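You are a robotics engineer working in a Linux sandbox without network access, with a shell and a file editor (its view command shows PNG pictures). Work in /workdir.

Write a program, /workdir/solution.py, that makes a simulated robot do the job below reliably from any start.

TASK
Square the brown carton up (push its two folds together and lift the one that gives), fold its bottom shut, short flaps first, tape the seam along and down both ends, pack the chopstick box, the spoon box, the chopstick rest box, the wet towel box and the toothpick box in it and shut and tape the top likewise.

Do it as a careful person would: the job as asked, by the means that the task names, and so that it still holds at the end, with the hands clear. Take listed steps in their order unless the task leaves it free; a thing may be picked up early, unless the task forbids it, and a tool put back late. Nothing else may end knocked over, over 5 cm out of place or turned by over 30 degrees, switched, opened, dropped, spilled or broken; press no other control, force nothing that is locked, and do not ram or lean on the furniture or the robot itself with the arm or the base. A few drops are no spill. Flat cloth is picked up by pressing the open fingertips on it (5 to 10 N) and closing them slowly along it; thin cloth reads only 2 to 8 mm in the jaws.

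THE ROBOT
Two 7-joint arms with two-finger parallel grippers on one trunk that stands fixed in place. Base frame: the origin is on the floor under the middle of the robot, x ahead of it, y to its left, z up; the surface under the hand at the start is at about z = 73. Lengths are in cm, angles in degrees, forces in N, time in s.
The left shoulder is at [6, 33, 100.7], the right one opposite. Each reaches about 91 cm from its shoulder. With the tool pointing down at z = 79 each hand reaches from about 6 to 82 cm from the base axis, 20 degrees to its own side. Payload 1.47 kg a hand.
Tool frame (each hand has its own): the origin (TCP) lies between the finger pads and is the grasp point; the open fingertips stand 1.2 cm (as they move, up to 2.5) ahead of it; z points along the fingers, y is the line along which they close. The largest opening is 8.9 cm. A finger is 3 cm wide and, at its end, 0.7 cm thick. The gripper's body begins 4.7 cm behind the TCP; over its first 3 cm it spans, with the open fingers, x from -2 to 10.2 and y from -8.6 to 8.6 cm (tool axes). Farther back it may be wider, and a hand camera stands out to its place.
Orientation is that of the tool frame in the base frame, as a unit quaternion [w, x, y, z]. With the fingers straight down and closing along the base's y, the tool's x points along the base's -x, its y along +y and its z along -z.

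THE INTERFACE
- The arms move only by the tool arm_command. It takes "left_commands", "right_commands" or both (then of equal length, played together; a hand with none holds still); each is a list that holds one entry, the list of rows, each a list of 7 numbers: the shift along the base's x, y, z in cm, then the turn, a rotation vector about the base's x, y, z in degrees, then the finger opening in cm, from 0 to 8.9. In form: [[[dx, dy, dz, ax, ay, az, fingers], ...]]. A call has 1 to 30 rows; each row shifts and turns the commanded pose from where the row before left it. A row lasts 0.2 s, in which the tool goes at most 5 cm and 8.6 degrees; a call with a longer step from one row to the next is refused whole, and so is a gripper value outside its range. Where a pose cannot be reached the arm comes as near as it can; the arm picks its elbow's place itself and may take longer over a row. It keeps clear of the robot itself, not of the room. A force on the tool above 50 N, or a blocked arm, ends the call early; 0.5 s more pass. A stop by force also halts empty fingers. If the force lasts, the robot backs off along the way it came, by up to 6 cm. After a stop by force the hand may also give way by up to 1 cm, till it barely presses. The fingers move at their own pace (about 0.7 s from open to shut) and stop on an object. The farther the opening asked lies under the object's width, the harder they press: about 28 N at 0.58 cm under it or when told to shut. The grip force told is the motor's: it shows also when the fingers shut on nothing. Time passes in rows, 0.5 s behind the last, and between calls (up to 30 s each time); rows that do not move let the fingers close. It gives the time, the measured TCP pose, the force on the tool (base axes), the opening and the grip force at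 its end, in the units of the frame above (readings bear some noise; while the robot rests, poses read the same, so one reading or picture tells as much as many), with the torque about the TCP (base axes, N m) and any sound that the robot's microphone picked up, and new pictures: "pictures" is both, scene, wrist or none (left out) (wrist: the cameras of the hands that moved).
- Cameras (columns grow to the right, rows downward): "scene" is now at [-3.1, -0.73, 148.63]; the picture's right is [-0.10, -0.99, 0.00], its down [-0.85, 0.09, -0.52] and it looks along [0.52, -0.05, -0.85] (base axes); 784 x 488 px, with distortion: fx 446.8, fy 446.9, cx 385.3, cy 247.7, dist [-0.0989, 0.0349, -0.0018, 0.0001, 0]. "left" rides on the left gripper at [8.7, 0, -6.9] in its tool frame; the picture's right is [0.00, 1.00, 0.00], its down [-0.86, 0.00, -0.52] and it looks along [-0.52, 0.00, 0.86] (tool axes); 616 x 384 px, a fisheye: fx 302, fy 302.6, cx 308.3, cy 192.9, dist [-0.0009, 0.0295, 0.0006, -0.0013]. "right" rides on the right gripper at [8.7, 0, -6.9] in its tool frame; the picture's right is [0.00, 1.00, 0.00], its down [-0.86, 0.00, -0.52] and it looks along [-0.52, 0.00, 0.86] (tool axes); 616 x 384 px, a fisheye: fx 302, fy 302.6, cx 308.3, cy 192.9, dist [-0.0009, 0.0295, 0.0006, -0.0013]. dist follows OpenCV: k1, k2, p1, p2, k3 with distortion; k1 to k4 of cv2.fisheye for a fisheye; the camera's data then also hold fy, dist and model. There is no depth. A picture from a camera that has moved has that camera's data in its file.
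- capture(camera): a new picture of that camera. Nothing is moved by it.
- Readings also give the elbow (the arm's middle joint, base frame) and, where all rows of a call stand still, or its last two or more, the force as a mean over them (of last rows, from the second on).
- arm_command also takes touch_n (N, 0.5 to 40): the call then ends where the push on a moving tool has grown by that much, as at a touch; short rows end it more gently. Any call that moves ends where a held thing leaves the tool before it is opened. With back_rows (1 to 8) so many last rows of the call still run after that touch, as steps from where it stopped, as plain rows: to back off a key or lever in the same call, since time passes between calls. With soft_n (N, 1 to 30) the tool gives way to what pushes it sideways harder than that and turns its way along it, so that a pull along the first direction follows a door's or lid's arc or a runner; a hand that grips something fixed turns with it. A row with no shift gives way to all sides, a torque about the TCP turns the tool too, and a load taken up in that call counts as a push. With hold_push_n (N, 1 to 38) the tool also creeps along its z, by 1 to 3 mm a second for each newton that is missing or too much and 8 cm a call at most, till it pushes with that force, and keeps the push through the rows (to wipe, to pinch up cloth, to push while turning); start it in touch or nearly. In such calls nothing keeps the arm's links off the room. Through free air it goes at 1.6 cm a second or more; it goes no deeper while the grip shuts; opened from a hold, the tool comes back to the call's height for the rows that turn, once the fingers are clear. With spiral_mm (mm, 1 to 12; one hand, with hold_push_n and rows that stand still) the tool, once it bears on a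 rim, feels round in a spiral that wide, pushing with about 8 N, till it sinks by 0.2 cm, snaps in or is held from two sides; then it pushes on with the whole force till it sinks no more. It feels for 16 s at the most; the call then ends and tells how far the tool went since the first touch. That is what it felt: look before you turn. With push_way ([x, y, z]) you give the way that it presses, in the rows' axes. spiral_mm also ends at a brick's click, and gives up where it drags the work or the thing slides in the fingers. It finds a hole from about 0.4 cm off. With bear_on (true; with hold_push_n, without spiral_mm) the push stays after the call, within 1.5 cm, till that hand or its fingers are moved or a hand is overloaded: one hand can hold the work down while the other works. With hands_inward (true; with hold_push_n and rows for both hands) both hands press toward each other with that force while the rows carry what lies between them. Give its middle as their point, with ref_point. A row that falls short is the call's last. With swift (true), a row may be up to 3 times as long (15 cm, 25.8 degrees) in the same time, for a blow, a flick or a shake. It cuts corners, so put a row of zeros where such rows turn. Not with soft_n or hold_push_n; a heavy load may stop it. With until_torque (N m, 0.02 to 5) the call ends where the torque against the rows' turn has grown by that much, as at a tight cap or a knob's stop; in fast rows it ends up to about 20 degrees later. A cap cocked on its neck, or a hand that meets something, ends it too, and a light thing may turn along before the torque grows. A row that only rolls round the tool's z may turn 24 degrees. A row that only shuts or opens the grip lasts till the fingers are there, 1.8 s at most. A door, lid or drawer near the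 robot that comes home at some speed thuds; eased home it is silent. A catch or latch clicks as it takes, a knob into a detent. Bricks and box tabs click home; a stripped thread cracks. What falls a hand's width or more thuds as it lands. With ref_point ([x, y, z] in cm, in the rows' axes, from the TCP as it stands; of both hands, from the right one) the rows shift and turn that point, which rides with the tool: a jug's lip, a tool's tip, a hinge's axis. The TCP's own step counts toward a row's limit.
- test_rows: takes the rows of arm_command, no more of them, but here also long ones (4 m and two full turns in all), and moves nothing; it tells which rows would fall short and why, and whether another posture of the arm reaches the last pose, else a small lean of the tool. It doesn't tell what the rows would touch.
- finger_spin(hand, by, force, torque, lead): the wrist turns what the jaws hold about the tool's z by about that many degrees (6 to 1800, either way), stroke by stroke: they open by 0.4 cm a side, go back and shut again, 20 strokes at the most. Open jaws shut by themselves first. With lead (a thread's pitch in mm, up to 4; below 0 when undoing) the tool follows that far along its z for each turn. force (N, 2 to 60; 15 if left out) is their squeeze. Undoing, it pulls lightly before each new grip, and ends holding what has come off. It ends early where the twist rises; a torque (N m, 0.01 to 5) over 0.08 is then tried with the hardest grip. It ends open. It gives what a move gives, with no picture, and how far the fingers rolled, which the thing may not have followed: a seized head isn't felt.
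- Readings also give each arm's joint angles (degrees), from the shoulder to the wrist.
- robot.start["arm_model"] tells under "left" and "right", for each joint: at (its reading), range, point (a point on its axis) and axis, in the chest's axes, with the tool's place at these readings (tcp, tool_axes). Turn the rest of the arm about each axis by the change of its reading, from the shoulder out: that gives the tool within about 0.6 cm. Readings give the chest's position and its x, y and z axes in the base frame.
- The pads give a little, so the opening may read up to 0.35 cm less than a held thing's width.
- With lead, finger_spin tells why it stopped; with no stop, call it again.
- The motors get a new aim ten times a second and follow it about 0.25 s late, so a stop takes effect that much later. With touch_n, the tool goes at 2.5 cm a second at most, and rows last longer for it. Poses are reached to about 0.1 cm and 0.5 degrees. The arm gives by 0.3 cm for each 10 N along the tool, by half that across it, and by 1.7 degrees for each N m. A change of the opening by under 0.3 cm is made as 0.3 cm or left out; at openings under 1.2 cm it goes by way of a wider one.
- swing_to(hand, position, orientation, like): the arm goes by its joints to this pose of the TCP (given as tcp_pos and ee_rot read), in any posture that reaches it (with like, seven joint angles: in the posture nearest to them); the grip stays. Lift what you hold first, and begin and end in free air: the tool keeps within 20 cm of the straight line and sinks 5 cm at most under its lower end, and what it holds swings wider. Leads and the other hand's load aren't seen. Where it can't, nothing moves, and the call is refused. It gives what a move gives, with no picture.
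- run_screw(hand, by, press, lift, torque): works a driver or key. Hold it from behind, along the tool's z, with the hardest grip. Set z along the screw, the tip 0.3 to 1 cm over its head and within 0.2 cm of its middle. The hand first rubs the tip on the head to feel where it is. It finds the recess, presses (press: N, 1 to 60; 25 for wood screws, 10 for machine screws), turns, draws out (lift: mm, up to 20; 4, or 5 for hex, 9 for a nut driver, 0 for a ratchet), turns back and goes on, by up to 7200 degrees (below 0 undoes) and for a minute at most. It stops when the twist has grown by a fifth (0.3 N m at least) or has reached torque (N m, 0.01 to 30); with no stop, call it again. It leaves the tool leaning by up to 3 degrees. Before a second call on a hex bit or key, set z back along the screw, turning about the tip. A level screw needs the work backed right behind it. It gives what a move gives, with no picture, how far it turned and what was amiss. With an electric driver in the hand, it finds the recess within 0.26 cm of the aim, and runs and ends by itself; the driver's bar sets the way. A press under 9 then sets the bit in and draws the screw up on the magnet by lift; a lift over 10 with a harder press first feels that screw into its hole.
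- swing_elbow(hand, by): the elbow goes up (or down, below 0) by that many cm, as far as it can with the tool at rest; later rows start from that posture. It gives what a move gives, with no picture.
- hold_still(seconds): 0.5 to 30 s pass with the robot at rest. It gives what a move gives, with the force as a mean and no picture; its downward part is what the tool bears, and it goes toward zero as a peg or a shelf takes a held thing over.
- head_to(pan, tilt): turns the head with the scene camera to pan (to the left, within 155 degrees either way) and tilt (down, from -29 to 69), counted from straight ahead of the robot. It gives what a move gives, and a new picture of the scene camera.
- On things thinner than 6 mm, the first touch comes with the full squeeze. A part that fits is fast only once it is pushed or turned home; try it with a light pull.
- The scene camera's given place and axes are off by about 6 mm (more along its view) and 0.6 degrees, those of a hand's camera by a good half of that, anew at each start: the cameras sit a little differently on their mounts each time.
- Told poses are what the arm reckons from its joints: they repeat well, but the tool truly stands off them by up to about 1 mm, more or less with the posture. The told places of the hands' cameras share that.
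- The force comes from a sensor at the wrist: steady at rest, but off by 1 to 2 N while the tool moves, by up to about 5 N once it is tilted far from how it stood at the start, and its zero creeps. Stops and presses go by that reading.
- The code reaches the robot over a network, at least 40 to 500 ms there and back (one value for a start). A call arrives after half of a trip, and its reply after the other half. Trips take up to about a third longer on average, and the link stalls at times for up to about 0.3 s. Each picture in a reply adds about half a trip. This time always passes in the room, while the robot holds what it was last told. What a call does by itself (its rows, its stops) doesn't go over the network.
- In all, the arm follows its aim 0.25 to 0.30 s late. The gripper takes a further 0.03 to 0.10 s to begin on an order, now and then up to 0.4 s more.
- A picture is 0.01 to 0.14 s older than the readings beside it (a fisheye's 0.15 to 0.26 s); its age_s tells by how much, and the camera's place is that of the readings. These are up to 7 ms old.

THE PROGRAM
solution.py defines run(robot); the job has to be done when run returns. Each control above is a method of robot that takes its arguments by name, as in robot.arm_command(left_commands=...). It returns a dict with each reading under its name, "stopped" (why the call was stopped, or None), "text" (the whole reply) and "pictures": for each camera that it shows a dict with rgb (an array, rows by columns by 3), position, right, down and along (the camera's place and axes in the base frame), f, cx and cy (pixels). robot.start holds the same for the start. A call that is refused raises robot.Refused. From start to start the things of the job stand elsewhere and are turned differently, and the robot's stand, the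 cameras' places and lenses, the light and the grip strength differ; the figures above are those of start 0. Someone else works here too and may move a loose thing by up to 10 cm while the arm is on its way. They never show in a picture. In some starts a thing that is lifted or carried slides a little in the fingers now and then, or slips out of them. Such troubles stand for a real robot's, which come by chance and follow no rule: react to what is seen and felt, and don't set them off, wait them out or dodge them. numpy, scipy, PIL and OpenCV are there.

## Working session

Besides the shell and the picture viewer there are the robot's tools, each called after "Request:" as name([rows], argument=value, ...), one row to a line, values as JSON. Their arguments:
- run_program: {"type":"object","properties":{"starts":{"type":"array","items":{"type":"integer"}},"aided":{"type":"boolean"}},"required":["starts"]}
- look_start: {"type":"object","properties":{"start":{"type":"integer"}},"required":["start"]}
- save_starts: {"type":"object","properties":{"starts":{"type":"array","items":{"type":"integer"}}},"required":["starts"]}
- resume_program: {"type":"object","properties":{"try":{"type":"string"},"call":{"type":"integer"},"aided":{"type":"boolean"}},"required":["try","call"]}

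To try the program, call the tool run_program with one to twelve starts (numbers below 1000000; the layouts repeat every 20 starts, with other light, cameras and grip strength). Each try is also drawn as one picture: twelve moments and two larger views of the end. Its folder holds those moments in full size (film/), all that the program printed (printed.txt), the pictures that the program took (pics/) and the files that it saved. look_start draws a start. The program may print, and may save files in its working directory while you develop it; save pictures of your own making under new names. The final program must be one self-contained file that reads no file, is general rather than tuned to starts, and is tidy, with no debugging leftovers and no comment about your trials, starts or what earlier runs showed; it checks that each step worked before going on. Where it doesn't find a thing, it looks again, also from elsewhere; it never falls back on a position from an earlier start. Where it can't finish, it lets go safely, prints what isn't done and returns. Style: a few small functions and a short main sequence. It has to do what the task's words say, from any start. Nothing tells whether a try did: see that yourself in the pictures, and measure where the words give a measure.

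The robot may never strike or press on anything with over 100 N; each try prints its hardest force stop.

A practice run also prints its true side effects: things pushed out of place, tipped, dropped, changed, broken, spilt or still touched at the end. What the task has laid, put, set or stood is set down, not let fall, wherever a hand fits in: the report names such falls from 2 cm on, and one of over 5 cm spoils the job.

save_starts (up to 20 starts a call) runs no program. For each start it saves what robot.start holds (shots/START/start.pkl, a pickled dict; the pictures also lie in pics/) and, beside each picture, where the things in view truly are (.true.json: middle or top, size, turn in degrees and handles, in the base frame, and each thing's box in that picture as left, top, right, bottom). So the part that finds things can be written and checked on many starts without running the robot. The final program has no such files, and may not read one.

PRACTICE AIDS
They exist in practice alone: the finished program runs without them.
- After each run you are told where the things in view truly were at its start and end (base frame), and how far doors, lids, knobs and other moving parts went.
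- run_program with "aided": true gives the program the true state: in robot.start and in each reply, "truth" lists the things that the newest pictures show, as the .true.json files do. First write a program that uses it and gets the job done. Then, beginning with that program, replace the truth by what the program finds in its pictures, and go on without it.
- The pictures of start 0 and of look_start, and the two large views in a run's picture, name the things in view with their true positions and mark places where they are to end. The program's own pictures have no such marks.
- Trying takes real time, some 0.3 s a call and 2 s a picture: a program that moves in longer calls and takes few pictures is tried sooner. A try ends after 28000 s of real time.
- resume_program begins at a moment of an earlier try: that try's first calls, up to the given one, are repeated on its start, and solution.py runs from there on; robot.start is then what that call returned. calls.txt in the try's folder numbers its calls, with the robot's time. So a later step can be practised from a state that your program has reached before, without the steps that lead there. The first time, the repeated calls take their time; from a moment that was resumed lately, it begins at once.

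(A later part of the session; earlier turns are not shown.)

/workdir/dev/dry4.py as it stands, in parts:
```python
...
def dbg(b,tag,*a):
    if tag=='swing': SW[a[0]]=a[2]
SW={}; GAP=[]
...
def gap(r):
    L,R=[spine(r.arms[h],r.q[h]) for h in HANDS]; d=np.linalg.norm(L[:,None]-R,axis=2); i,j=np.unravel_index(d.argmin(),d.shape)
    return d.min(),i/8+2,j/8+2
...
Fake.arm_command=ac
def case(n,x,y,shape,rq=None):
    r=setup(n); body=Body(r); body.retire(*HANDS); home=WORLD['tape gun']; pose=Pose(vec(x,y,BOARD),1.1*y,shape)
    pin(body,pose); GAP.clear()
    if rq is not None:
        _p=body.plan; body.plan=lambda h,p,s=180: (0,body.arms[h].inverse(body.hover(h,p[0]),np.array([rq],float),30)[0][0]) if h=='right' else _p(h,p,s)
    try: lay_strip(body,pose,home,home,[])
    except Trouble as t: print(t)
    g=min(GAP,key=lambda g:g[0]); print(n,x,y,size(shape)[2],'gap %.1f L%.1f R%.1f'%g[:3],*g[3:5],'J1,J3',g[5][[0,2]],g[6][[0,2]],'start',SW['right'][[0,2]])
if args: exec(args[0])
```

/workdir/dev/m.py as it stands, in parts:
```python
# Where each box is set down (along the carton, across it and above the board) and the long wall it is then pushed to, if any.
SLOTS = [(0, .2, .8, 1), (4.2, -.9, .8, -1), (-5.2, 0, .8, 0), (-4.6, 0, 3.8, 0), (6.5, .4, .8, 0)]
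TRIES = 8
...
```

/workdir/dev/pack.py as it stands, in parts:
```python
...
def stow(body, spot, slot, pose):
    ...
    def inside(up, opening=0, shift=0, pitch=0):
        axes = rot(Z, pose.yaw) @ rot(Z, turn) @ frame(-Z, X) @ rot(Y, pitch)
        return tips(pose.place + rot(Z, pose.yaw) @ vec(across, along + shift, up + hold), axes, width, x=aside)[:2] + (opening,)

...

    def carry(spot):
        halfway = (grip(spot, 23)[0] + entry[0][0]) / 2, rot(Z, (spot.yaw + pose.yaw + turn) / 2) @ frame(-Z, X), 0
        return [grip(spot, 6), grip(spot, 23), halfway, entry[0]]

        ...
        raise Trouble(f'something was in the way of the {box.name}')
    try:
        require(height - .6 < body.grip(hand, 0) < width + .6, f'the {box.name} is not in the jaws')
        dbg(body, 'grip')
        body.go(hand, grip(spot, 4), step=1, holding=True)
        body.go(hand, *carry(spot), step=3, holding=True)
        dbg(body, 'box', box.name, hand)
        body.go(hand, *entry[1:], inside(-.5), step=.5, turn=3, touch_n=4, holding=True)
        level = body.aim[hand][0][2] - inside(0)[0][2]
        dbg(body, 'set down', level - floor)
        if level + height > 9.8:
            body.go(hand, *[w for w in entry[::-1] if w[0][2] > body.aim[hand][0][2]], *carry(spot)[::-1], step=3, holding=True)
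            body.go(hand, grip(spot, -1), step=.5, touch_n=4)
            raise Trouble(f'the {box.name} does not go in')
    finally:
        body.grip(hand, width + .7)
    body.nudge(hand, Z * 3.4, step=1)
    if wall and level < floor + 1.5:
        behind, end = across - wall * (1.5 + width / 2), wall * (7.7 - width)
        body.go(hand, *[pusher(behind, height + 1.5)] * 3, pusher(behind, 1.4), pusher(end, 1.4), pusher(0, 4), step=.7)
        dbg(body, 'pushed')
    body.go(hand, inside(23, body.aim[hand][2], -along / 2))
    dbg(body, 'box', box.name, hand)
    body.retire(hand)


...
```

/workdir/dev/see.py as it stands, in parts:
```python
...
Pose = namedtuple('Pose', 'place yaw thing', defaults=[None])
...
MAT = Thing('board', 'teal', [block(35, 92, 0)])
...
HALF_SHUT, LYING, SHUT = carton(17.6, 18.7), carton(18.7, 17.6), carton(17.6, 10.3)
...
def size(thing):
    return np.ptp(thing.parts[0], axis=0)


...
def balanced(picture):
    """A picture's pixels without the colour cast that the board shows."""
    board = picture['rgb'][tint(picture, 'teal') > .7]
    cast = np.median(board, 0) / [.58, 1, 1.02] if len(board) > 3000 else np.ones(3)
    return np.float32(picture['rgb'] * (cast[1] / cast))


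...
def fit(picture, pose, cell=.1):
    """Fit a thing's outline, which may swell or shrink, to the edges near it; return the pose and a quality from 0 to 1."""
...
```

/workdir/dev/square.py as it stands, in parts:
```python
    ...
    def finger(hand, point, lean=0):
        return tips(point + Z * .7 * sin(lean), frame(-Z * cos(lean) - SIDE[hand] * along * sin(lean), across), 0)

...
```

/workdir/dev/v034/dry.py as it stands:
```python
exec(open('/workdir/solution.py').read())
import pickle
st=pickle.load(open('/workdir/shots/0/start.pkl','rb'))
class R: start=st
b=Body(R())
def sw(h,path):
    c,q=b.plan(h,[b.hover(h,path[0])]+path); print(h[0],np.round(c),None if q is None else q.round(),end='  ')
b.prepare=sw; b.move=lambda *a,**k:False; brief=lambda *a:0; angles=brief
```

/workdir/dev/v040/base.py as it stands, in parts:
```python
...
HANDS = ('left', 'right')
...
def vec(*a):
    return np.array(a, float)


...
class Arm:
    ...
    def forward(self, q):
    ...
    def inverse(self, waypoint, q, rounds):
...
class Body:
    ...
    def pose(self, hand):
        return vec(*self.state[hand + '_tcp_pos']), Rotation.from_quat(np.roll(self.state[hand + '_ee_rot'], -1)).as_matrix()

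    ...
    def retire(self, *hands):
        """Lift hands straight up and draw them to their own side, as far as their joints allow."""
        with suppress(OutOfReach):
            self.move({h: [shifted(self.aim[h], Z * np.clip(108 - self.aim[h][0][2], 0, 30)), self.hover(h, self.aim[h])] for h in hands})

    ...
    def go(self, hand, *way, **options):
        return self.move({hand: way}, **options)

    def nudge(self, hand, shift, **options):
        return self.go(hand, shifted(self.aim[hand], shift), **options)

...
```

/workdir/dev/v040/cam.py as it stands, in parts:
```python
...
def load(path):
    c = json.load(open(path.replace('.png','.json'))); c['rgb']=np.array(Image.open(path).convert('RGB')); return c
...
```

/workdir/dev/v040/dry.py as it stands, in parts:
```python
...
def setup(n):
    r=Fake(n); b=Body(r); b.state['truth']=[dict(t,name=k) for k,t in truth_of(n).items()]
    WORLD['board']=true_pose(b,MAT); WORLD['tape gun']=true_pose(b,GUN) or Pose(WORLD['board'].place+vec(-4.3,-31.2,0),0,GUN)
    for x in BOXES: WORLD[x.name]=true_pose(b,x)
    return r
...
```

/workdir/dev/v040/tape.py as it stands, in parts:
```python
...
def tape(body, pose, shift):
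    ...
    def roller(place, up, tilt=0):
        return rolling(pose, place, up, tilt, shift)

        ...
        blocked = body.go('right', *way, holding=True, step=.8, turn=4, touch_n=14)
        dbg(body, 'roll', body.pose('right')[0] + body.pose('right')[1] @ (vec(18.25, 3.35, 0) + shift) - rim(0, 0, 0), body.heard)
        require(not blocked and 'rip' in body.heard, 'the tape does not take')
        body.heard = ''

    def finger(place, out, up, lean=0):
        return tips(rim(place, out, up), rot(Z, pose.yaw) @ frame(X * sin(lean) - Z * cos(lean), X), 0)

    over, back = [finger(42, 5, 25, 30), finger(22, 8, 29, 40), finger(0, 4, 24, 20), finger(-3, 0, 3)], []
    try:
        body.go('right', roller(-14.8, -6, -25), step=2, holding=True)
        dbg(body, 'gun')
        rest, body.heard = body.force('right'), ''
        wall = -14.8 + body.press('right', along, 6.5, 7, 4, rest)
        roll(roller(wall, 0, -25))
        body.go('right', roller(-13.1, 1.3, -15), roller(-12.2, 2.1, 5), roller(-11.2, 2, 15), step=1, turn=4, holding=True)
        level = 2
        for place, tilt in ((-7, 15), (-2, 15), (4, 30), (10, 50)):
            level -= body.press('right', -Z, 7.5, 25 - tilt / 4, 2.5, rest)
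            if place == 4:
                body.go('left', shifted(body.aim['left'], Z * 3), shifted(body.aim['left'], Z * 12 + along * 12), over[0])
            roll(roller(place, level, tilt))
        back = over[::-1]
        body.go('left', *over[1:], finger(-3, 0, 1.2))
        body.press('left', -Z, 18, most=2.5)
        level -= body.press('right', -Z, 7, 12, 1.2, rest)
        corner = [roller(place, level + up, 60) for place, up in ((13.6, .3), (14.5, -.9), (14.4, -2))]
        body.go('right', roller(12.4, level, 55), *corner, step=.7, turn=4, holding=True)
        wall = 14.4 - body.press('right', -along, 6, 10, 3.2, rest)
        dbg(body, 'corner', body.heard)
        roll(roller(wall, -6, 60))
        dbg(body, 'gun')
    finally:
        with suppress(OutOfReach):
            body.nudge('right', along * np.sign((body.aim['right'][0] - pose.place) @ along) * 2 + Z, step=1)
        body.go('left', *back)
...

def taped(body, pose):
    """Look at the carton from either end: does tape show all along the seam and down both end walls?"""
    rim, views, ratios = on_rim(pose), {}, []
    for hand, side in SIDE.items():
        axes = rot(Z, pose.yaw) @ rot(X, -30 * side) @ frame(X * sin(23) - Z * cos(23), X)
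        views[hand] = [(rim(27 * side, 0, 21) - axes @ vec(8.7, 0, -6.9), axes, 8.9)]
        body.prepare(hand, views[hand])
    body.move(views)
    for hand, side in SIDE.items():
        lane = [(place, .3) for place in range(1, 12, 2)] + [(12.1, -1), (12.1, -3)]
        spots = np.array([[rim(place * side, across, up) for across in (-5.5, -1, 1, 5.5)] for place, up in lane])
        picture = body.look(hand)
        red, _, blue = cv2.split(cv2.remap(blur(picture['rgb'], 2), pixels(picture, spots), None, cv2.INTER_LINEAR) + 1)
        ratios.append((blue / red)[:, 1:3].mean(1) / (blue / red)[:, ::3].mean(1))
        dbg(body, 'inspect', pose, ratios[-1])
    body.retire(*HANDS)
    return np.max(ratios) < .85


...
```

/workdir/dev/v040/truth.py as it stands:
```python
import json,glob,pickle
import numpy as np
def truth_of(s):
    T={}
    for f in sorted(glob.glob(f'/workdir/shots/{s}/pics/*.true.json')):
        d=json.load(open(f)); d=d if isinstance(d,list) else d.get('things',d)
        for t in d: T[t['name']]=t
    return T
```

```bash
cd /workdir; ls runs/045_start80 runs/045_start80/film; for f in runs/04[0-5]_start*/printed.txt; do echo -n "$f "; grep 'set down' $f | awk '{printf "%s ", $4}'; echo; done | cut -c6-
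```

```text
runs/045_start80:
calls.txt
film
film.png
look001.pkl
look003.pkl
look004.pkl
look005.pkl
look006.pkl
look007.pkl
look008.pkl
look009.pkl
look010.pkl
look012.pkl
look013.pkl
look014.pkl
look015.pkl
look016.pkl
look018.pkl
look019.pkl
look020.pkl
look021.pkl
look022.pkl
look023.pkl
look024.pkl
look025.pkl
look026.pkl
look027.pkl
look028.pkl
look029.pkl
look030.pkl
look031.pkl
look032.pkl
look033.pkl
look034.pkl
look035.pkl
look036.pkl
look037.pkl
look038.pkl
look039.pkl
look040.pkl
look041.pkl
look042.pkl
look043.pkl
look044.pkl
look045.pkl
look046.pkl
look047.pkl
look048.pkl
look049.pkl
look050.pkl
look051.pkl
look052.pkl
look053.pkl
look054.pkl
look055.pkl
look056.pkl
look057.pkl
look059.pkl
look060.pkl
look061.pkl
look062.pkl
look063.pkl
look065.pkl
look066.pkl
look067.pkl
look068.pkl
pics
printed.txt
solution.py
spot002.pkl
spot011.pkl
spot017.pkl
spot058.pkl
spot064.pkl

runs/045_start80/film:
00_0s.png
01_53s.png
02_167s.png
03_289s.png
04_465s.png
05_605s.png
06_697s.png
07_836s.png
08_914s.png
09_974s.png
10_1124s.png
11_1168s.png
040_start41/printed.txt 
040_start43/printed.txt 
040_start44/printed.txt -0.05 -0.04 -0.11 -0.16 0.64 
040_start45/printed.txt 11.12 10.89 11.38 11.34 11.38 11.4 11.27 11.13 
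040_start46/printed.txt 0.41 0.01 0.05 -0.08 1.43 
040_start50/printed.txt 0.39 -0.12 -0.04 -0.0 -0.08 
040_start52/printed.txt -0.06 0.06 0.58 0.02 -0.11 
040_start53/printed.txt -0.13 -0.11 -0.03 -0.1 0.08 
040_start54/printed.txt 0.46 -0.0 0.02 0.07 -0.09 
040_start55/printed.txt 0.19 -0.22 -0.03 -0.1 0.01 
040_start57/printed.txt 0.91 0.14 -0.04 0.08 -0.08 
040_start59/printed.txt -0.06 -0.04 -0.09 -0.03 -0.03 
041_start21/printed.txt 
041_start38/printed.txt 
041_start41/printed.txt 
041_start43/printed.txt 
041_start46/printed.txt 
041_start54/printed.txt 
042_start43/printed.txt -0.01 0.63 -0.04 -0.1 -0.14 
042_start45/printed.txt 11.35 11.07 11.18 11.15 11.38 11.3 11.23 11.19 
042_start60/printed.txt -0.03 -0.01 
042_start61/printed.txt 0.04 -0.11 0.07 0.37 0.59 
042_start62/printed.txt -0.04 0.43 1.45 0.1 -0.16 
042_start63/printed.txt 0.02 0.04 -0.18 -0.09 -0.2 
042_start66/printed.txt -0.03 0.7 0.44 -0.0 -0.08 
042_start67/printed.txt -0.04 0.14 0.03 0.14 0.53 
042_start68/printed.txt -0.04 0.18 -0.14 0.05 -0.16 
042_start69/printed.txt 0.13 0.16 0.06 0.08 -0.09 
042_start71/printed.txt -0.05 0.06 -0.1 -0.1 -0.07 
042_start78/printed.txt 0.41 -0.08 0.09 -0.02 0.54 
043_start45/printed.txt 
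044_start60/printed.txt 
044_start78/printed.txt 
045_start45/printed.txt -0.04 -0.0 -0.07 0.04 0.03 
045_start70/printed.txt 0.07 -0.06 -0.17 -0.15 -0.07 
045_start72/printed.txt 0.52 0.11 0.03 0.01 -0.09 
045_start73/printed.txt -0.04 -0.19 -0.03 0.03 -0.03 
045_start74/printed.txt 0.41 0.06 -0.08 -0.07 0.05 
045_start75/printed.txt 0.18 -0.0 -0.05 0.57 0.51 
045_start76/printed.txt 0.03 0.47 0.03 -0.0 0.0 
045_start77/printed.txt 0.55 0.13 -0.08 0.02 -0.02 
045_start79/printed.txt -0.08 -0.12 -0.11 -0.01 1.27 
045_start80/printed.txt -0.04 -0.0 -0.11 -0.01 5.73 
045_start85/printed.txt 0.3 0.13 0.22 -0.0 -0.09 
045_start98/printed.txt 
```

```bash
cd /workdir/dev; cp -r . /tmp/dev_v045 2>/dev/null; mkdir -p v045; cp base.py see.py find.py square.py flip.py fold.py gun.py tape.py pack.py m.py v045/
python3 - <<'E'
s=open('tape.py').read()
s=s.replace("finger(0, 4, 24, 20), finger(-3, 0, 3)], []","finger(0, 4, 24, 20), finger(-3, 0, 3, LEAN[0])], []").replace("finger(-3, 0, 1.2))","finger(-3, 0, 1.2, LEAN[0]))")
s="\nLEAN=[0]\n"+s
open('tape.py','w').write(s)
E
time python3 dry4.py "
for l in (0,10,20,28):
  LEAN[0]=l; print('lean',l)
  case(18,60.2,0,HALF_SHUT,[36,-49,-9,125,-18,83,27]); case(18,60.2,0,HALF_SHUT); case(0,48,-7,HALF_SHUT); case(0,46,6,HALF_SHUT); case(0,52,0,HALF_SHUT); case(0,52,0,SHUT); case(18,60.2,0,SHUT)
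"
```

```text
lean 0
18 60.2 0 18.7 gap 9.8 L4.2 R5.8 [60. -3. 96.] [ 60.  22. 106.] J1,J3 [20. 22.] [61. -3.] start [36. -9.]
18 60.2 0 18.7 gap 10.0 L4.2 R4.9 [60. -3. 96.] [ 60.  22. 106.] J1,J3 [20. 22.] [50. 14.] start [24. -4.]
0 48 -7 18.7 gap 13.1 L4.4 R6.1 [ 48. -10.  96.] [ 51.  15. 106.] J1,J3 [15. 41.] [-64. 113.] start [3. 6.]
0 46 6 18.7 gap 12.3 L7.9 R7.5 [ 37.  28. 120.] [ 43.  27. 111.] J1,J3 [8. 5.] [53. 30.] start [20. -2.]
0 52 0 18.7 gap 12.8 L7.9 R6.6 [ 37.  27. 120.] [ 52.  25. 110.] J1,J3 [-8. 12.] [50. 27.] start [19. -1.]
0 52 0 10.3 gap 14.1 L7.5 R7.9 [52.  8. 89.] [ 52.  -1. 103.] J1,J3 [ 3. 20.] [33. 20.] start [14.  1.]
18 60.2 0 10.3 gap 13.2 L4.4 R4.8 [60. -3. 87.] [60. 22. 98.] J1,J3 [14. 29.] [49. 15.] start [18. -1.]
lean 10
18 60.2 0 18.7 gap 10.6 L4.4 R4.8 [60. -3. 96.] [ 60.  22. 106.] J1,J3 [20. 21.] [61. -3.] start [36. -9.]
18 60.2 0 18.7 gap 10.9 L4.4 R4.8 [60. -3. 96.] [ 60.  22. 106.] J1,J3 [20. 21.] [50. 14.] start [24. -4.]
0 48 -7 18.7 gap 12.8 L4.4 R4.9 [ 47. -10.  96.] [ 51.  15. 106.] J1,J3 [14. 41.] [-64. 113.] start [3. 6.]
0 46 6 18.7 gap 12.3 L7.9 R7.5 [ 37.  28. 120.] [ 43.  27. 111.] J1,J3 [8. 5.] [53. 30.] start [20. -2.]
0 52 0 18.7 gap 12.7 L4.5 R4.8 [52. -3. 96.] [ 52.  22. 106.] J1,J3 [ 9. 36.] [47. 26.] start [19. -1.]
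0 52 0 10.3 gap 14.1 L7.5 R7.9 [52.  8. 89.] [ 52.  -1. 103.] J1,J3 [ 3. 20.] [33. 20.] start [14.  1.]
18 60.2 0 10.3 gap 12.7 L4.5 R4.8 [60. -3. 87.] [60. 22. 98.] J1,J3 [14. 28.] [49. 15.] start [18. -1.]
lean 20
18 60.2 0 18.7 gap 9.4 L4.5 R4.8 [59. -3. 95.] [ 60.  22. 106.] J1,J3 [22. 19.] [61. -3.] start [36. -9.]
18 60.2 0 18.7 gap 9.5 L4.5 R4.8 [59. -3. 95.] [ 60.  22. 106.] J1,J3 [22. 19.] [50. 14.] start [24. -4.]
0 48 -7 18.7 gap 11.4 L4.5 R4.9 [ 47. -10.  95.] [ 51.  15. 106.] J1,J3 [14. 40.] [-64. 113.] start [3. 6.]
0 46 6 18.7 gap 11.5 L4.6 R4.8 [46.  3. 95.] [ 43.  28. 106.] J1,J3 [17. 25.] [55. 28.] start [20. -2.]
0 52 0 18.7 gap 10.9 L4.6 R4.8 [51. -3. 95.] [ 52.  22. 106.] J1,J3 [ 9. 36.] [47. 26.] start [19. -1.]
0 52 0 10.3 gap 12.4 L4.6 R4.6 [51. -3. 87.] [52. 22. 98.] J1,J3 [10. 35.] [50. 23.] start [14.  1.]
18 60.2 0 10.3 gap 11.3 L4.5 R4.8 [59. -3. 87.] [60. 22. 98.] J1,J3 [16. 25.] [49. 15.] start [18. -1.]
lean 28
18 60.2 0 18.7 gap 8.2 L4.6 R4.8 [59. -3. 95.] [ 60.  22. 106.] J1,J3 [24. 16.] [61. -3.] start [36. -9.]
18 60.2 0 18.7 gap 8.1 L4.6 R4.8 [59. -3. 95.] [ 60.  22. 106.] J1,J3 [24. 16.] [50. 14.] start [24. -4.]
0 48 -7 18.7 gap 10.3 L4.6 R4.8 [ 46. -10.  95.] [ 51.  15. 106.] J1,J3 [15. 39.] [-64. 113.] start [3. 6.]
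0 46 6 18.7 gap 9.7 L4.6 R4.8 [45.  3. 95.] [ 43.  28. 106.] J1,J3 [15. 28.] [55. 28.] start [20. -2.]
0 52 0 18.7 gap 9.0 L4.6 R4.8 [51. -3. 95.] [ 52.  22. 106.] J1,J3 [10. 36.] [47. 26.] start [19. -1.]
0 52 0 10.3 gap 10.9 L4.6 R4.6 [51. -3. 87.] [52. 22. 98.] J1,J3 [12. 33.] [50. 23.] start [14.  1.]
18 60.2 0 10.3 gap 9.7 L4.6 R4.8 [59. -3. 87.] [60. 22. 98.] J1,J3 [19. 21.] [49. 15.] start [18. -1.]
real	0m39.861s
user	0m39.883s
sys	0m0.101s
```

```bash
cd /workdir/dev; cat > /tmp/g.py <<'E'
LEAN[0]=0
case(18,60.2,0,HALF_SHUT,[36,-49,-9,125,-18,83,27])
g=min(GAP,key=lambda g:g[0]); r=setup(18)
for h,q in zip(HANDS,g[5:]):
    t,T,P,A=r.arms[h].forward(q[None]); print(h,q); print(P[0].round(1).tolist(),t.round(1))
def family(arm,q):
    t,T,_,_=arm.forward(q[None]); Q=q+np.random.default_rng(0).uniform(-1,1,(300,1))*[50,0,-70,0,0,0,0]
    Q,ok=arm.inverse((t[0],T[0]),Q,40); Q=Q[ok]; return Q[np.argsort(Q[:,2])][::len(Q)//9]
for k,h in enumerate(HANDS):
    for q in family(r.arms[h],g[5+k]):
        r.q={'left':g[5][None],'right':g[6][None]}; r.q[h]=q[None]; print(h,q.round(),'elbow',r.arms[h].forward(q[None])[2][0,3].round(),'gap',np.round(gap(r),1))
E
python3 dry4.py "exec(open('/tmp/g.py').read())"
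```

```text
18 60.2 0 18.7 gap 9.8 L4.2 R5.8 [60. -3. 96.] [ 60.  22. 106.] J1,J3 [20. 22.] [61. -3.] start [36. -9.]
left [ 20.  40.  22.  64. -14.  78.  41.]
[[6.0, 33.0, 100.7], [6.0, 33.0, 100.7], [23.7, 26.6, 123.1], [26.5, 23.4, 120.0], [54.6, 2.3, 120.5], [54.6, 2.3, 120.5], [60.4, -2.7, 110.9]] [[60.5 -2.8 95.9]]
right [  61.   40.   -3.   79. -105.   62. -107.]
[[6.0, -33.0, 100.7], [6.0, -33.0, 100.7], [15.1, -16.5, 123.1], [17.3, -13.1, 119.8], [35.1, 15.5, 110.0], [35.1, 15.5, 110.0], [44.8, 21.9, 105.8]] [[ 59.8  21.9 105.8]]
left [ 50.  41. -28.  64.  19.  79.  25.] elbow [ 23.  17. 120.] gap [8.7 4.2 4.8]
left [ 46.  40. -22.  64.  15.  78.  27.] elbow [ 23.  18. 120.] gap [9.  4.2 4.8]
left [ 41.  39. -12.  64.   8.  77.  30.] elbow [ 24.  19. 120.] gap [9.4 4.2 4.8]
left [35. 38. -2. 64.  2. 77. 33.] elbow [ 24.  20. 120.] gap [9.8 4.2 4.8]
left [27. 39. 10. 64. -6. 77. 37.] elbow [ 25.  22. 120.] gap [10.3  4.2  4.8]
left [ 20.  40.  22.  64. -14.  78.  41.] elbow [ 27.  23. 120.] gap [10.4  4.2  4.9]
left [ 14.  42.  32.  64. -21.  79.  44.] elbow [ 28.  25. 119.] gap [10.2  4.2  4.9]
left [  9.  45.  43.  63. -29.  81.  48.] elbow [ 29.  26. 119.] gap [10.1  4.2  5.2]
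left [  5.  48.  52.  63. -36.  84.  51.] elbow [ 30.  27. 118.] gap [9.9 4.2 5.8]
left [  3.  50.  56.  62. -40.  85.  52.] elbow [ 30.  27. 117.] gap [9.7 4.2 6.1]
right [  89.   50.  -48.   79.  -79.   42. -106.] elbow [ 11.  -9. 117.] gap [10.3  4.2  5.5]
right [  86.   48.  -44.   79.  -82.   44. -106.] elbow [ 11.  -9. 118.] gap [10.2  4.2  4.9]
right [  82.   45.  -36.   79.  -88.   48. -106.] elbow [ 12. -10. 118.] gap [10.2  4.2  4.9]
right [  77.   43.  -28.   79.  -93.   52. -106.] elbow [ 14. -11. 119.] gap [10.2  4.2  4.9]
right [  69.   41.  -16.   79.  -99.   57. -106.] elbow [ 15. -12. 120.] gap [10.3  4.2  4.9]
right [  61.   40.   -3.   79. -105.   62. -107.] elbow [ 17. -13. 120.] gap [10.4  4.2  4.9]
right [  53.   40.    9.   79. -110.   67. -108.] elbow [ 19. -14. 120.] gap [10.5  4.2  4.9]
right [  44.   42.   22.   80. -117.   72. -110.] elbow [ 21. -15. 119.] gap [10.8  4.2  4.9]
right [  36.   45.   36.   81. -124.   77. -113.] elbow [ 23. -17. 119.] gap [11.1  4.2  4.9]
right [  31.   48.   44.   81. -129.   81. -115.] elbow [ 25. -17. 118.] gap [11.4  4.2  4.9]
```

```bash
cd /workdir/dev; python3 - <<'E'
s=open('tape.py').read()
s=s.replace("finger(-3, 0, 3, LEAN[0])","finger(*LEAN[1:3], 3, LEAN[0])").replace("finger(-3, 0, 1.2, LEAN[0])","finger(*LEAN[1:3], 1.2, LEAN[0])").replace("(10, 50)):","(10, LEAN[3])):").replace("roller(12.4, level, 55)","roller(12.4, level, LEAN[3] / 2 + 30)")
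open('tape.py','w').write(s)
s=open('dry4.py').read()
s=s.replace("def case(n,x,y,shape,rq=None):","def case(n,x,y,shape,rq=None,yaw=0):").replace("1.1*y,shape","1.1*y+yaw,shape").replace("print(n,x,y,size(shape)[2],'gap %.1f L%.1f R%.1f'%g[:3],*g[3:5],'J1,J3',g[5][[0,2]],g[6][[0,2]],'start',SW['right'][[0,2]])","print('%.1f L%.1f R%.1f'%g[:3],end=' | ') if BRIEF else print(n,x,y,size(shape)[2],'gap %.1f L%.1f R%.1f'%g[:3],*g[3:5],'J1,J3',g[5][[0,2]],g[6][[0,2]],'start',SW['right'][[0,2]])").replace("SW={};","BRIEF=1; SW={};")
open('dry4.py','w').write(s)
E
cat > /tmp/g.py <<'E'
for l,yaw in OPT:
  LEAN[:]=l; print(l,yaw,end=': ')
  case(18,60.2,0,HALF_SHUT,[36,-49,-9,125,-18,83,27],yaw); case(18,58,0,HALF_SHUT,None,yaw); case(0,48,-7,HALF_SHUT,None,yaw); case(0,46,6,HALF_SHUT,None,yaw); case(0,52,0,HALF_SHUT,None,yaw); case(18,60.2,0,SHUT,None,yaw); print()
E
python3 dry4.py "OPT=[([0,-3,0,50],0),([0,0,0,50],0),([0,0,-5,50],0),([0,-3,-5,50],0),([6,-1,0,50],0)];exec(open('/tmp/g.py').read())" > /tmp/a.txt &
python3 dry4.py "OPT=[([0,-3,0,56],0),([0,-3,0,50],8),([6,-1,0,56],0),([6,-1,-3,56],0),([0,-1,-3,56],0)];exec(open('/tmp/g.py').read())"; wait; cat /tmp/a.txt
```

```text
[0, -3, 0, 56] 0: 10.8 L4.2 R4.8 | 12.4 L4.4 R4.8 | 13.8 L7.9 R6.6 | 12.3 L7.9 R7.5 | 12.8 L7.9 R6.6 | 14.1 L7.5 R7.9 | 
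[0, -3, 0, 50] 8: 0.3 L3.6 R5.5 | 11.1 L4.2 R5.6 | 13.9 L4.4 R6.4 | 12.5 L7.9 R7.9 | 13.8 L7.9 R7.1 | 14.1 L7.5 R7.9 | 
[6, -1, 0, 56] 0: 12.1 L4.4 R4.8 | 12.8 L7.9 R6.1 | 13.8 L7.9 R6.6 | 12.3 L7.9 R7.5 | 12.8 L7.9 R6.6 | 14.1 L7.5 R7.9 | 
[6, -1, -3, 56] 0: 12.3 L4.5 R4.8 | 12.8 L7.9 R6.1 | 13.8 L7.9 R6.6 | 12.3 L7.9 R7.5 | 12.8 L7.9 R6.6 | 14.1 L7.5 R7.9 | 
[0, -1, -3, 56] 0: 12.5 L4.4 R4.8 | 12.8 L7.9 R6.1 | 13.8 L7.9 R6.6 | 12.3 L7.9 R7.5 | 12.8 L7.9 R6.6 | 14.1 L7.5 R7.9 | 
[0, -3, 0, 50] 0: 9.8 L4.2 R5.8 | 11.5 L4.2 R4.9 | 13.1 L4.4 R6.1 | 12.3 L7.9 R7.5 | 12.8 L7.9 R6.6 | 13.2 L4.4 R4.8 | 
[0, 0, 0, 50] 0: 11.0 L4.4 R4.9 | 12.3 L4.4 R4.9 | 13.8 L4.4 R6.1 | 12.3 L7.9 R7.5 | 12.8 L7.9 R6.6 | 14.1 L7.5 R7.9 | 
[0, 0, -5, 50] 0: 11.9 L4.5 R4.8 | 12.5 L4.5 R4.8 | 13.4 L4.5 R4.9 | 12.3 L7.9 R7.5 | 12.8 L7.9 R6.6 | 13.7 L4.5 R4.8 | 
[0, -3, -5, 50] 0: 11.3 L4.4 R4.8 | 11.9 L4.5 R4.8 | 13.3 L4.4 R4.9 | 12.3 L7.9 R7.5 | 12.8 L7.9 R6.6 | 13.2 L4.5 R4.8 | 
[6, -1, 0, 50] 0: 11.2 L4.4 R4.9 | 12.3 L4.4 R4.9 | 13.4 L4.4 R4.9 | 12.3 L7.9 R7.5 | 12.8 L7.9 R6.6 | 13.6 L4.5 R4.8 | 
```

```bash
cd /workdir/dev; cp v045/tape.py tape.py; cat > /tmp/b.py <<'E'
import sys,glob,pickle,re; sys.path.insert(0,'/workdir/dev')
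from truth import truth_of
exec(open('/workdir/dev/base.py').read()+open('/workdir/dev/see.py').read())
np.set_printoptions(precision=1,suppress=True)
for f in sorted(glob.glob('/workdir/runs/04[25]_start*/look001.pkl')):
    n=int(re.findall(r'start(\d+)',f)[0]); d=pickle.load(open(f,'rb')); t=truth_of(n%20).get('teal prep board')
    pic=dict(d['picture']); pic['rgb']=balanced(pic); p=Pose(*d['pose'],MAT); c=vec(*t['centre'][:2]); y=t['yaw']%180-90
    q,s=fit(pic,p); q2,s2=fit(pic,p,.25)
    print(n,c,y,'match',p.place[:2]-c,p.yaw,'fit',q.place[:2]-c,round(q.yaw,1),round(s,2),'fit.25',q2.place[:2]-c,round(q2.yaw,1),round(s2,2))
E
python3 /tmp/b.py
```

```text
43 [49.6 -4.1] 1.0 match [0.4 0.1] 0 fit [0.3 0.2] 1.4 0.52 fit.25 [0.3 0.2] 1.5 0.46
45 [45.1  3.5] 1.0 match [ 1.4 -1. ] 0 fit [ 1.4 -0.7] 1.2 0.51 fit.25 [ 1.4 -0.6] 1.2 0.44
60 [44.1  1.1] 0.0 match [ 0.9 -0.1] 0 fit [ 0.9 -0. ] -0.1 0.58 fit.25 [ 0.9 -0.1] -0.2 0.53
61 [65.9  1. ] 0.0 match [ 0.1 -0.5] 0 fit [ 0.3 -0.3] -0.7 0.56 fit.25 [ 0.4 -0.3] -0.7 0.5
62 [44.6 -5.2] 1.0 match [0.4 0.7] 0 fit [0.4 0.7] 1.5 0.52 fit.25 [0.3 1. ] 1.5 0.44
63 [49.6 -4.1] 1.0 match [-0.6  1.1] 0 fit [-0.4  1.1] 0.8 0.55 fit.25 [-0.4  1.1] 0.8 0.48
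66 [49.8 11.5] 0.0 match [-0.8 -0.5] 0 fit [-0.7  0.4] -0.7 0.51 fit.25 [-0.7  0.2] -0.7 0.39
67 [45.3 -5.5] 1.0 match [-0.3  1.5] 0 fit [-0.2  1.7] 0.4 0.56 fit.25 [-0.2  1.7] 0.4 0.5
68 [38.4  3. ] 0.0 match [0.6 0. ] 0 fit [ 0.5 -0.1] -0.4 0.46 fit.25 [0.5 0.3] -0.5 0.4
69 [40.2 -0.1] -1.0 match [-0.2  0.1] 0 fit [-0.1  0.5] -1.2 0.49 fit.25 [-0.1  0.6] -1.2 0.42
71 [40.7  7.7] 0.0 match [0.3 1.8] 0 fit [0.4 1.9] 0.3 0.44 fit.25 [0.4 1.9] 0.2 0.38
78 [64.8  4.1] 0.0 match [-1.3 -1.6] 0 fit [-1.5 -0.8] -0.6 0.51 fit.25 [-1.5 -1. ] -0.6 0.42
45 [45.1  3.5] 1.0 match [ 1.4 -1. ] 0 fit [ 1.4 -0.7] 1.2 0.51 fit.25 [ 1.4 -0.6] 1.1 0.43
70 [44.7 -4. ] -1.0 match [1.3 0. ] 0 fit [1.6 0.4] -1.0 0.52 fit.25 [1.6 0.5] -1.0 0.47
72 [45.5 -0.5] 1.0 match [1. 0.] 0 fit [ 0.8 -0. ] 0.8 0.52 fit.25 [0.7 0.3] 0.8 0.44
73 [ 45.2 -11.9] -1.0 match [-0.7 -1.1] 0 fit [-0.4 -1.2] -0.7 0.56 fit.25 [-0.4 -1.1] -0.7 0.49
74 [49.6 11.6] 1.0 match [-0.6 -2.1] 0 fit [-0.8 -1.2] 0.5 0.56 fit.25 [-0.8 -1.6] 0.4 0.47
75 [49.5  4.5] 0.0 match [ 1.5 -0.5] 0 fit [ 1.4 -0.4] -0.1 0.49 fit.25 [ 1.4 -0.3] -0.0 0.47
76 [39.5 -0.4] -1.0 match [-0.5  0.9] 0 fit [-0.5  0.7] -0.3 0.56 fit.25 [-0.4  0.7] -0.4 0.49
77 [40.  4.] 0.0 match [0. 0.] 0 fit [-0.2 -0.2] 0.0 0.36 fit.25 [-0.2 -0.3] 0.1 0.36
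79 [ 40.4 -10.7] 0.0 match [0.6 0.2] 0 fit [0.4 0.3] -0.3 0.63 fit.25 [0.4 0.3] -0.3 0.55
80 [44.1  1.1] 0.0 match [-0.6 -2.1] 0 fit [-0.9 -1.3] 0.3 0.55 fit.25 [-0.9 -1.5] 0.4 0.45
85 [45.1  3.5] 1.0 match [-0.1  0.5] 0 fit [-0.5  0.5] 1.6 0.39 fit.25 [-0.5  0.5] 1.5 0.37
98 [64.8  4.1] 0.0 match [2.2 2.4] 0 fit [2.2 2.3] -0.3 0.55 fit.25 [2.2 2.4] -0.3 0.51
```

```bash
cd /workdir/dev; python3 - <<'E'
s=open('tape.py').read()
s=s.replace("finger(0, 4, 24, 20), finger(-3, 0, 3)], []","finger(0, 4, 24, 20), finger(0, 0, 3)], []").replace("finger(-3, 0, 1.2))","finger(0, 0, 1.2))").replace("(10, 50)):","(10, 54)):").replace("roller(12.4, level, 55)","roller(12.4, level, 57)")
old=s[s.index("        dbg(body, 'gun')\n    finally:"):s.index("def taped")]
new='''        dbg(body, 'gun')
        body.nudge('right', along * 2 + Z, step=1)
    finally:
        body.go('left', *back)
        body.retire('left')
        with suppress(OutOfReach):
            body.nudge('right', along * np.sign((body.aim['right'][0] - pose.place) @ along) + Z, step=1)
            body.nudge('right', Z * 9)
        body.go('right', roller(-5, 6, 10), roller(-20, 4))


'''
s=s.replace(old,new)
open('tape.py','w').write(s)
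s=open('pack.py').read()
old=s[s.index("        level = body.aim[hand][0][2] - inside(0)[0][2]\n"):s.index("            body.go(hand, *[w for w in entry[::-1]")]
new='''        for shift in (1.2, -1.2):
            if floor + 2 < level() < 8.3:
                dbg(body, 'caught', level() - floor)
                body.nudge(hand, Z * (8.2 - level()), step=1, holding=True)
                body.go(hand, inside(8.2, 0, shift), inside(-.5, 0, shift), step=.5, touch_n=4, holding=True)
        rest = level()
        dbg(body, 'set down', rest - floor)
        if rest > min(9.8 - height, floor + 4):
'''
s=s.replace(old,new).replace("if wall and level < floor + 1.5","if wall and rest < floor + 1.5")
s=s.replace('''    def carry(spot):''','''    def level():
        return body.aim[hand][0][2] - inside(0)[0][2]

    def carry(spot):''')
open('pack.py','w').write(s)
s=open('m.py').read()
s=s.replace("(6.5, .4, .8, 0)","(6.8, .4, .8, 0)")
open('m.py','w').write(s)
E
sed -i 's/BRIEF=1/BRIEF=0/' dry4.py
python3 dry4.py "case(18,60.2,0,HALF_SHUT,[36,-49,-9,125,-18,83,27]); case(1,61,-3,HALF_SHUT);case(18,58,0,HALF_SHUT); case(0,48,-7,HALF_SHUT); case(0,46,6,HALF_SHUT); case(0,52,0,SHUT)"
sh mk.sh; grep -n -E 'touch_n|swing' ../runs/045_start80/calls.txt | tail -3; head -5 ../runs/045_start80/calls.txt | cut -c1-200;  awk '$0 ~ / 8(6[89]|7[0-9]|8[0-9])\.[0-9]/' ../runs/045_start80/calls.txt | cut -c1-120 | head -20; sh lg.sh 045_start98 'both|squeeze|board |find |survey|bare|spot' 150 | head -50
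```

```text
18 60.2 0 18.7 gap 11.8 L4.4 R4.9 [60.  0. 96.] [ 60.  23. 105.] J1,J3 [17. 22.] [61. -3.] start [36. -9.]
1 61 -3 18.7 gap 1.4 L4.1 R4.6 [61. -3. 98.] [ 62.  27. 100.] J1,J3 [34.  7.] [52. 18.] start [18. -1.]
18 58 0 18.7 gap 12.6 L7.9 R6.2 [ 37.  27. 120.] [ 58.  27. 110.] J1,J3 [-4. 10.] [49. 25.] start [19. -1.]
0 48 -7 18.7 gap 13.6 L7.9 R6.5 [ 37.  26. 120.] [ 52.  23. 110.] J1,J3 [-8. 11.] [-78. 123.] start [3. 6.]
0 46 6 18.7 gap 12.2 L7.9 R7.5 [ 37.  28. 120.] [ 44.  25. 112.] J1,J3 [8. 5.] [50. 31.] start [20. -2.]
0 52 0 10.3 gap 14.1 L7.5 R7.9 [52.  8. 89.] [ 52.  -1. 103.] J1,J3 [ 3. 20.] [33. 20.] start [14.  1.]
527:527 1149.1 s swing_to
532:532 1158.7 s swing_to
533:533 1160.3 s swing_to
1 3.3 s arm_command
2 3.5 s capture
3 4.1 s capture
4 8.1 s swing_to
5 10.2 s arm_command
399 869.8 s arm_command
400 871.3 s arm_command
401 873.0 s arm_command
402 877.3 s arm_command
403 884.1 s arm_command
404 886.5 s arm_command
405 888.1 s arm_command
406 889.7 s arm_command
== /workdir/runs/045_start98/printed.txt
    3 swing right 13.7 [ -2. -41.   0. 117.  24. 103. -86.]
   24 mount [-1.9 -0.8 -0.8] r[ 61.4 -18.6 101.6]F[0 0 0]w8.9
   30 swing right 10.5 [ 24. -48.  -4. 125. -11.  81.  21.]
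   41 swing left 8.9 [  6. -38.   4. 112.   3. 106.  11.]
   46 swing right 8.5 [ 10. -38.   2. 112.   1. 105.  12.]
   65 gap 42.94 l[61.2 27.7 76.4]F[0 1 0]w0.0 r[ 61.6 -15.3  76.4]F[0 0 0]w0.0
   92 press right 10 [9.2 0.4]
   99 STOP stopped in row 13 (right hand): the held thing left the tool; the commanded pose is now th
  102 held l[61.  41.  98.5]F[1 0 0]w0.0 r[61.5  9.  87.7]F[-6 -7 14]w5.2
  115 STOP stopped in row 3 (right hand): the held thing left the tool; the commanded pose is now the
  123 swing right 11.4 [ 37. -56. -10. 137. -31.  63.  34.]
  136 swing left 19.5 [ 52. -73. -31. 149.  16.  44. -99.]
  140 swing right 20.3 [ 51. -73. -31. 150.  15.  42. -97.]
  166 down 0.17 l[60.2 15.7 88.7]F[ 1  2 -1]w3.0 r[ 60.3 -14.9  88.9]F[ 0 -2  0]w2.9
  172 swing right 10.8 [ 13. -55.   2. 138. -10.  56.  17.]
  184 swing left 12.1 [  5. -40.  -0. 115.  15. 103.  99.]
  188 swing right 14.4 [ 12. -40.  -4. 115.  13. 102. 101.]
  220 press right 16 [15.   1.1]
  239 press right 16 [15.1  1.5]
  251 swing right 9.0 [ 13. -55.   2. 138. -10.  56.  17.]
  261 swing left 7.9 [ -2. -41.  -0. 118.  26. 102.  94.]
  275 press left 22 [17.6  2. ]
  275 swing right 8.6 [ 24. -48.  -4. 125. -11.  81.  21.]
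  284 swing right 18.8 [ 36. -49.  -9. 125. -18.  83.  27.]
  306 grip 27.5 l[60.   7.6 94.3]F[ 1 -1 18]w8.3 r[ 61.5 -27.   76.8]F[-1  0  2]w2.2
  323 slide [ 0.2 -0.  -0.4] l[60.   7.6 94.3]F[ 1 -1 18]w8.3 r[ 60.4 -27.3 101.5]F[ 1  0 -4]w2.2
  328 press right 6.5 [5.7 2.5]
  331 roll [  0.2 -12.9  -0.4] rip, rip l[60.   7.7 94.3]F[ 1  0 18]w8.3 r[ 60.6 -23.5 107.7]F[ 1 -5 -3]w2.2
  339 press right 7.5 [7.7 1.2]
  341 roll [ 0.2 -7.2  0.9] riprip l[60.   7.6 94.3]F[ 1  0 17]w8.3 r[ 60.3  -5.6 112.2]F[ 1 -1  4]w2.2
  341 press right 7.5 [8.1 0. ]
  344 roll [ 0.2 -2.2  1. ] rip l[60.   7.6 94.3]F[ 1  0 17]w8.3 r[ 60.3  -0.6 112.2]F[ 0 -1  4]w2.2
  344 press right 7.5 [8.1 0. ]
  346 STOP stopped in row 3 (left hand): the held thing left the tool; the commanded pose is now the 
  356 roll [-0.   3.8  1. ] rip, rip, rip r[ 60.1  10.2 111.2]F[ 1  0 -2]w2.2
  357 press right 7.5 [7.1 0.4]
  362 roll [-0.2  9.7  1. ] rip, rip, rip r[ 59.9  21.9 107.8]F[0 0 3]w2.2
  366 SHORT [60.2 -3.  96.2] 2.507413356352595 0.9818071114023811 [11.7, 43.2, 40.1, 59.8, -27.1, 84.6, 46.0] t: 366.2
left_tcp_pos: [60.25, -2.76, 98.66]
left_ee_rot: [-0.003, 1.0, 0.003, 0.008]
left_contact_force: [0.6, -0.3, -0.1]
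left_torque: [0.03, 0.07, -0.01]
left_width: 0.0
left_finger_force: 22.6
left_joint angles: [11.7, 43.2, 40.1, 59.8, -27.1, 84.6, 46.0]
left_elbow: [27.8, 25.01, 119.3]
left hand out of reach, approached as far as the arm can: row 16 (row 16: the arm would meet the other arm;
  370 SHORT [ 63.6  42.  119.6] 49.616166086665885 29.660026697612373 [11.4, 43.5, 40.3, 59.7, -26.6, 84.5, 45.8] t: 369.6
left_tcp_pos: [60.26, -2.77, 98.47]
```

```bash
cd /workdir/dev; sed -i 's/finger(0, 0, 3)\], \[\]/finger(0, 0, 3, 8)], []/; s/finger(0, 0, 1.2))/finger(0, 0, 1.2, 8))/' tape.py
python3 dry4.py "case(18,60.2,0,HALF_SHUT,[36,-49,-9,125,-18,83,27]); case(1,61,-3,HALF_SHUT);case(1,61.5,0,HALF_SHUT);case(18,58,0,HALF_SHUT); case(0,48,-7,HALF_SHUT); case(0,46,6,HALF_SHUT); case(0,52,0,SHUT); case(1,61.5,0,SHUT)"
sh mk.sh; awk '$2>245 && $2<253' ../runs/045_start98/calls.txt;  awk '$2>858 && $2<873' ../runs/045_start80/calls.txt; awk '$2>820 && $2<830' ../runs/045_start80/calls.txt; cat x_room.py
```

```text
18 60.2 0 18.7 gap 12.2 L4.5 R4.8 [60.  0. 96.] [ 60.  23. 105.] J1,J3 [17. 21.] [61. -3.] start [36. -9.]
1 61 -3 18.7 gap 11.0 L4.5 R4.8 [61. -3. 96.] [ 62.  20. 105.] J1,J3 [27. 11.] [45. 18.] start [18. -1.]
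1 61.5 0 18.7 gap 2.4 L4.1 R4.8 [ 63.   0. 110.] [ 61.  23. 105.] J1,J3 [34.  5.] [53.  8.] start [24. -3.]
18 58 0 18.7 gap 12.6 L7.9 R6.2 [ 37.  27. 120.] [ 58.  27. 110.] J1,J3 [-5. 10.] [49. 25.] start [19. -1.]
0 48 -7 18.7 gap 13.6 L7.9 R6.5 [ 37.  26. 120.] [ 52.  23. 110.] J1,J3 [-8. 11.] [-78. 123.] start [3. 6.]
0 46 6 18.7 gap 12.2 L7.9 R7.5 [ 37.  28. 120.] [ 44.  25. 112.] J1,J3 [8. 5.] [50. 31.] start [20. -2.]
0 52 0 10.3 gap 14.1 L7.5 R7.9 [52.  8. 89.] [ 52.  -1. 103.] J1,J3 [ 3. 20.] [33. 20.] start [14.  1.]
1 61.5 0 10.3 gap 13.8 L4.5 R4.8 [61.  0. 87.] [61. 23. 97.] J1,J3 [12. 27.] [49. 16.] start [14.  1.]
109 247.2 s arm_command
110 250.8 s arm_command
111 250.9 s capture
112 252.5 s capture
393 858.8 s arm_command
394 860.5 s arm_command
395 861.9 s arm_command
396 864.2 s arm_command
397 866.1 s arm_command
398 867.5 s arm_command
399 869.8 s arm_command
400 871.3 s arm_command
368 821.2 s arm_command
369 823.0 s arm_command
370 826.5 s arm_command
371 826.8 s capture
372 828.0 s swing_to


def calibrate(body, gun):
    return gun
_straddle = straddle
def straddle(body, hand, grip, width):
    print('straddle ->', _straddle(body, hand, grip, width), body.pose(hand)[0] - grip[0], body.force(hand))
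    return False
def trial(body, box, slot, pose, board):
    try:
        stow(body, find(body, board._replace(thing=box), .5, HANDS, span=(24, 58), turns=range(-90, 90, 6)), slot, pose)
    except Trouble as t:
        print(t); body.let_go(); dbg(body, 'angles')
def steps(board, home):
    place = np.clip(vec(53, 0, BOARD), board.place - [7, 6, 0], board.place + [7.5, 5, 0])
    return [('x', trial, BOXES[i], SLOTS[i], Pose(place + Y * 12, 0, HALF_SHUT), board) for i in (2, 3)]
```

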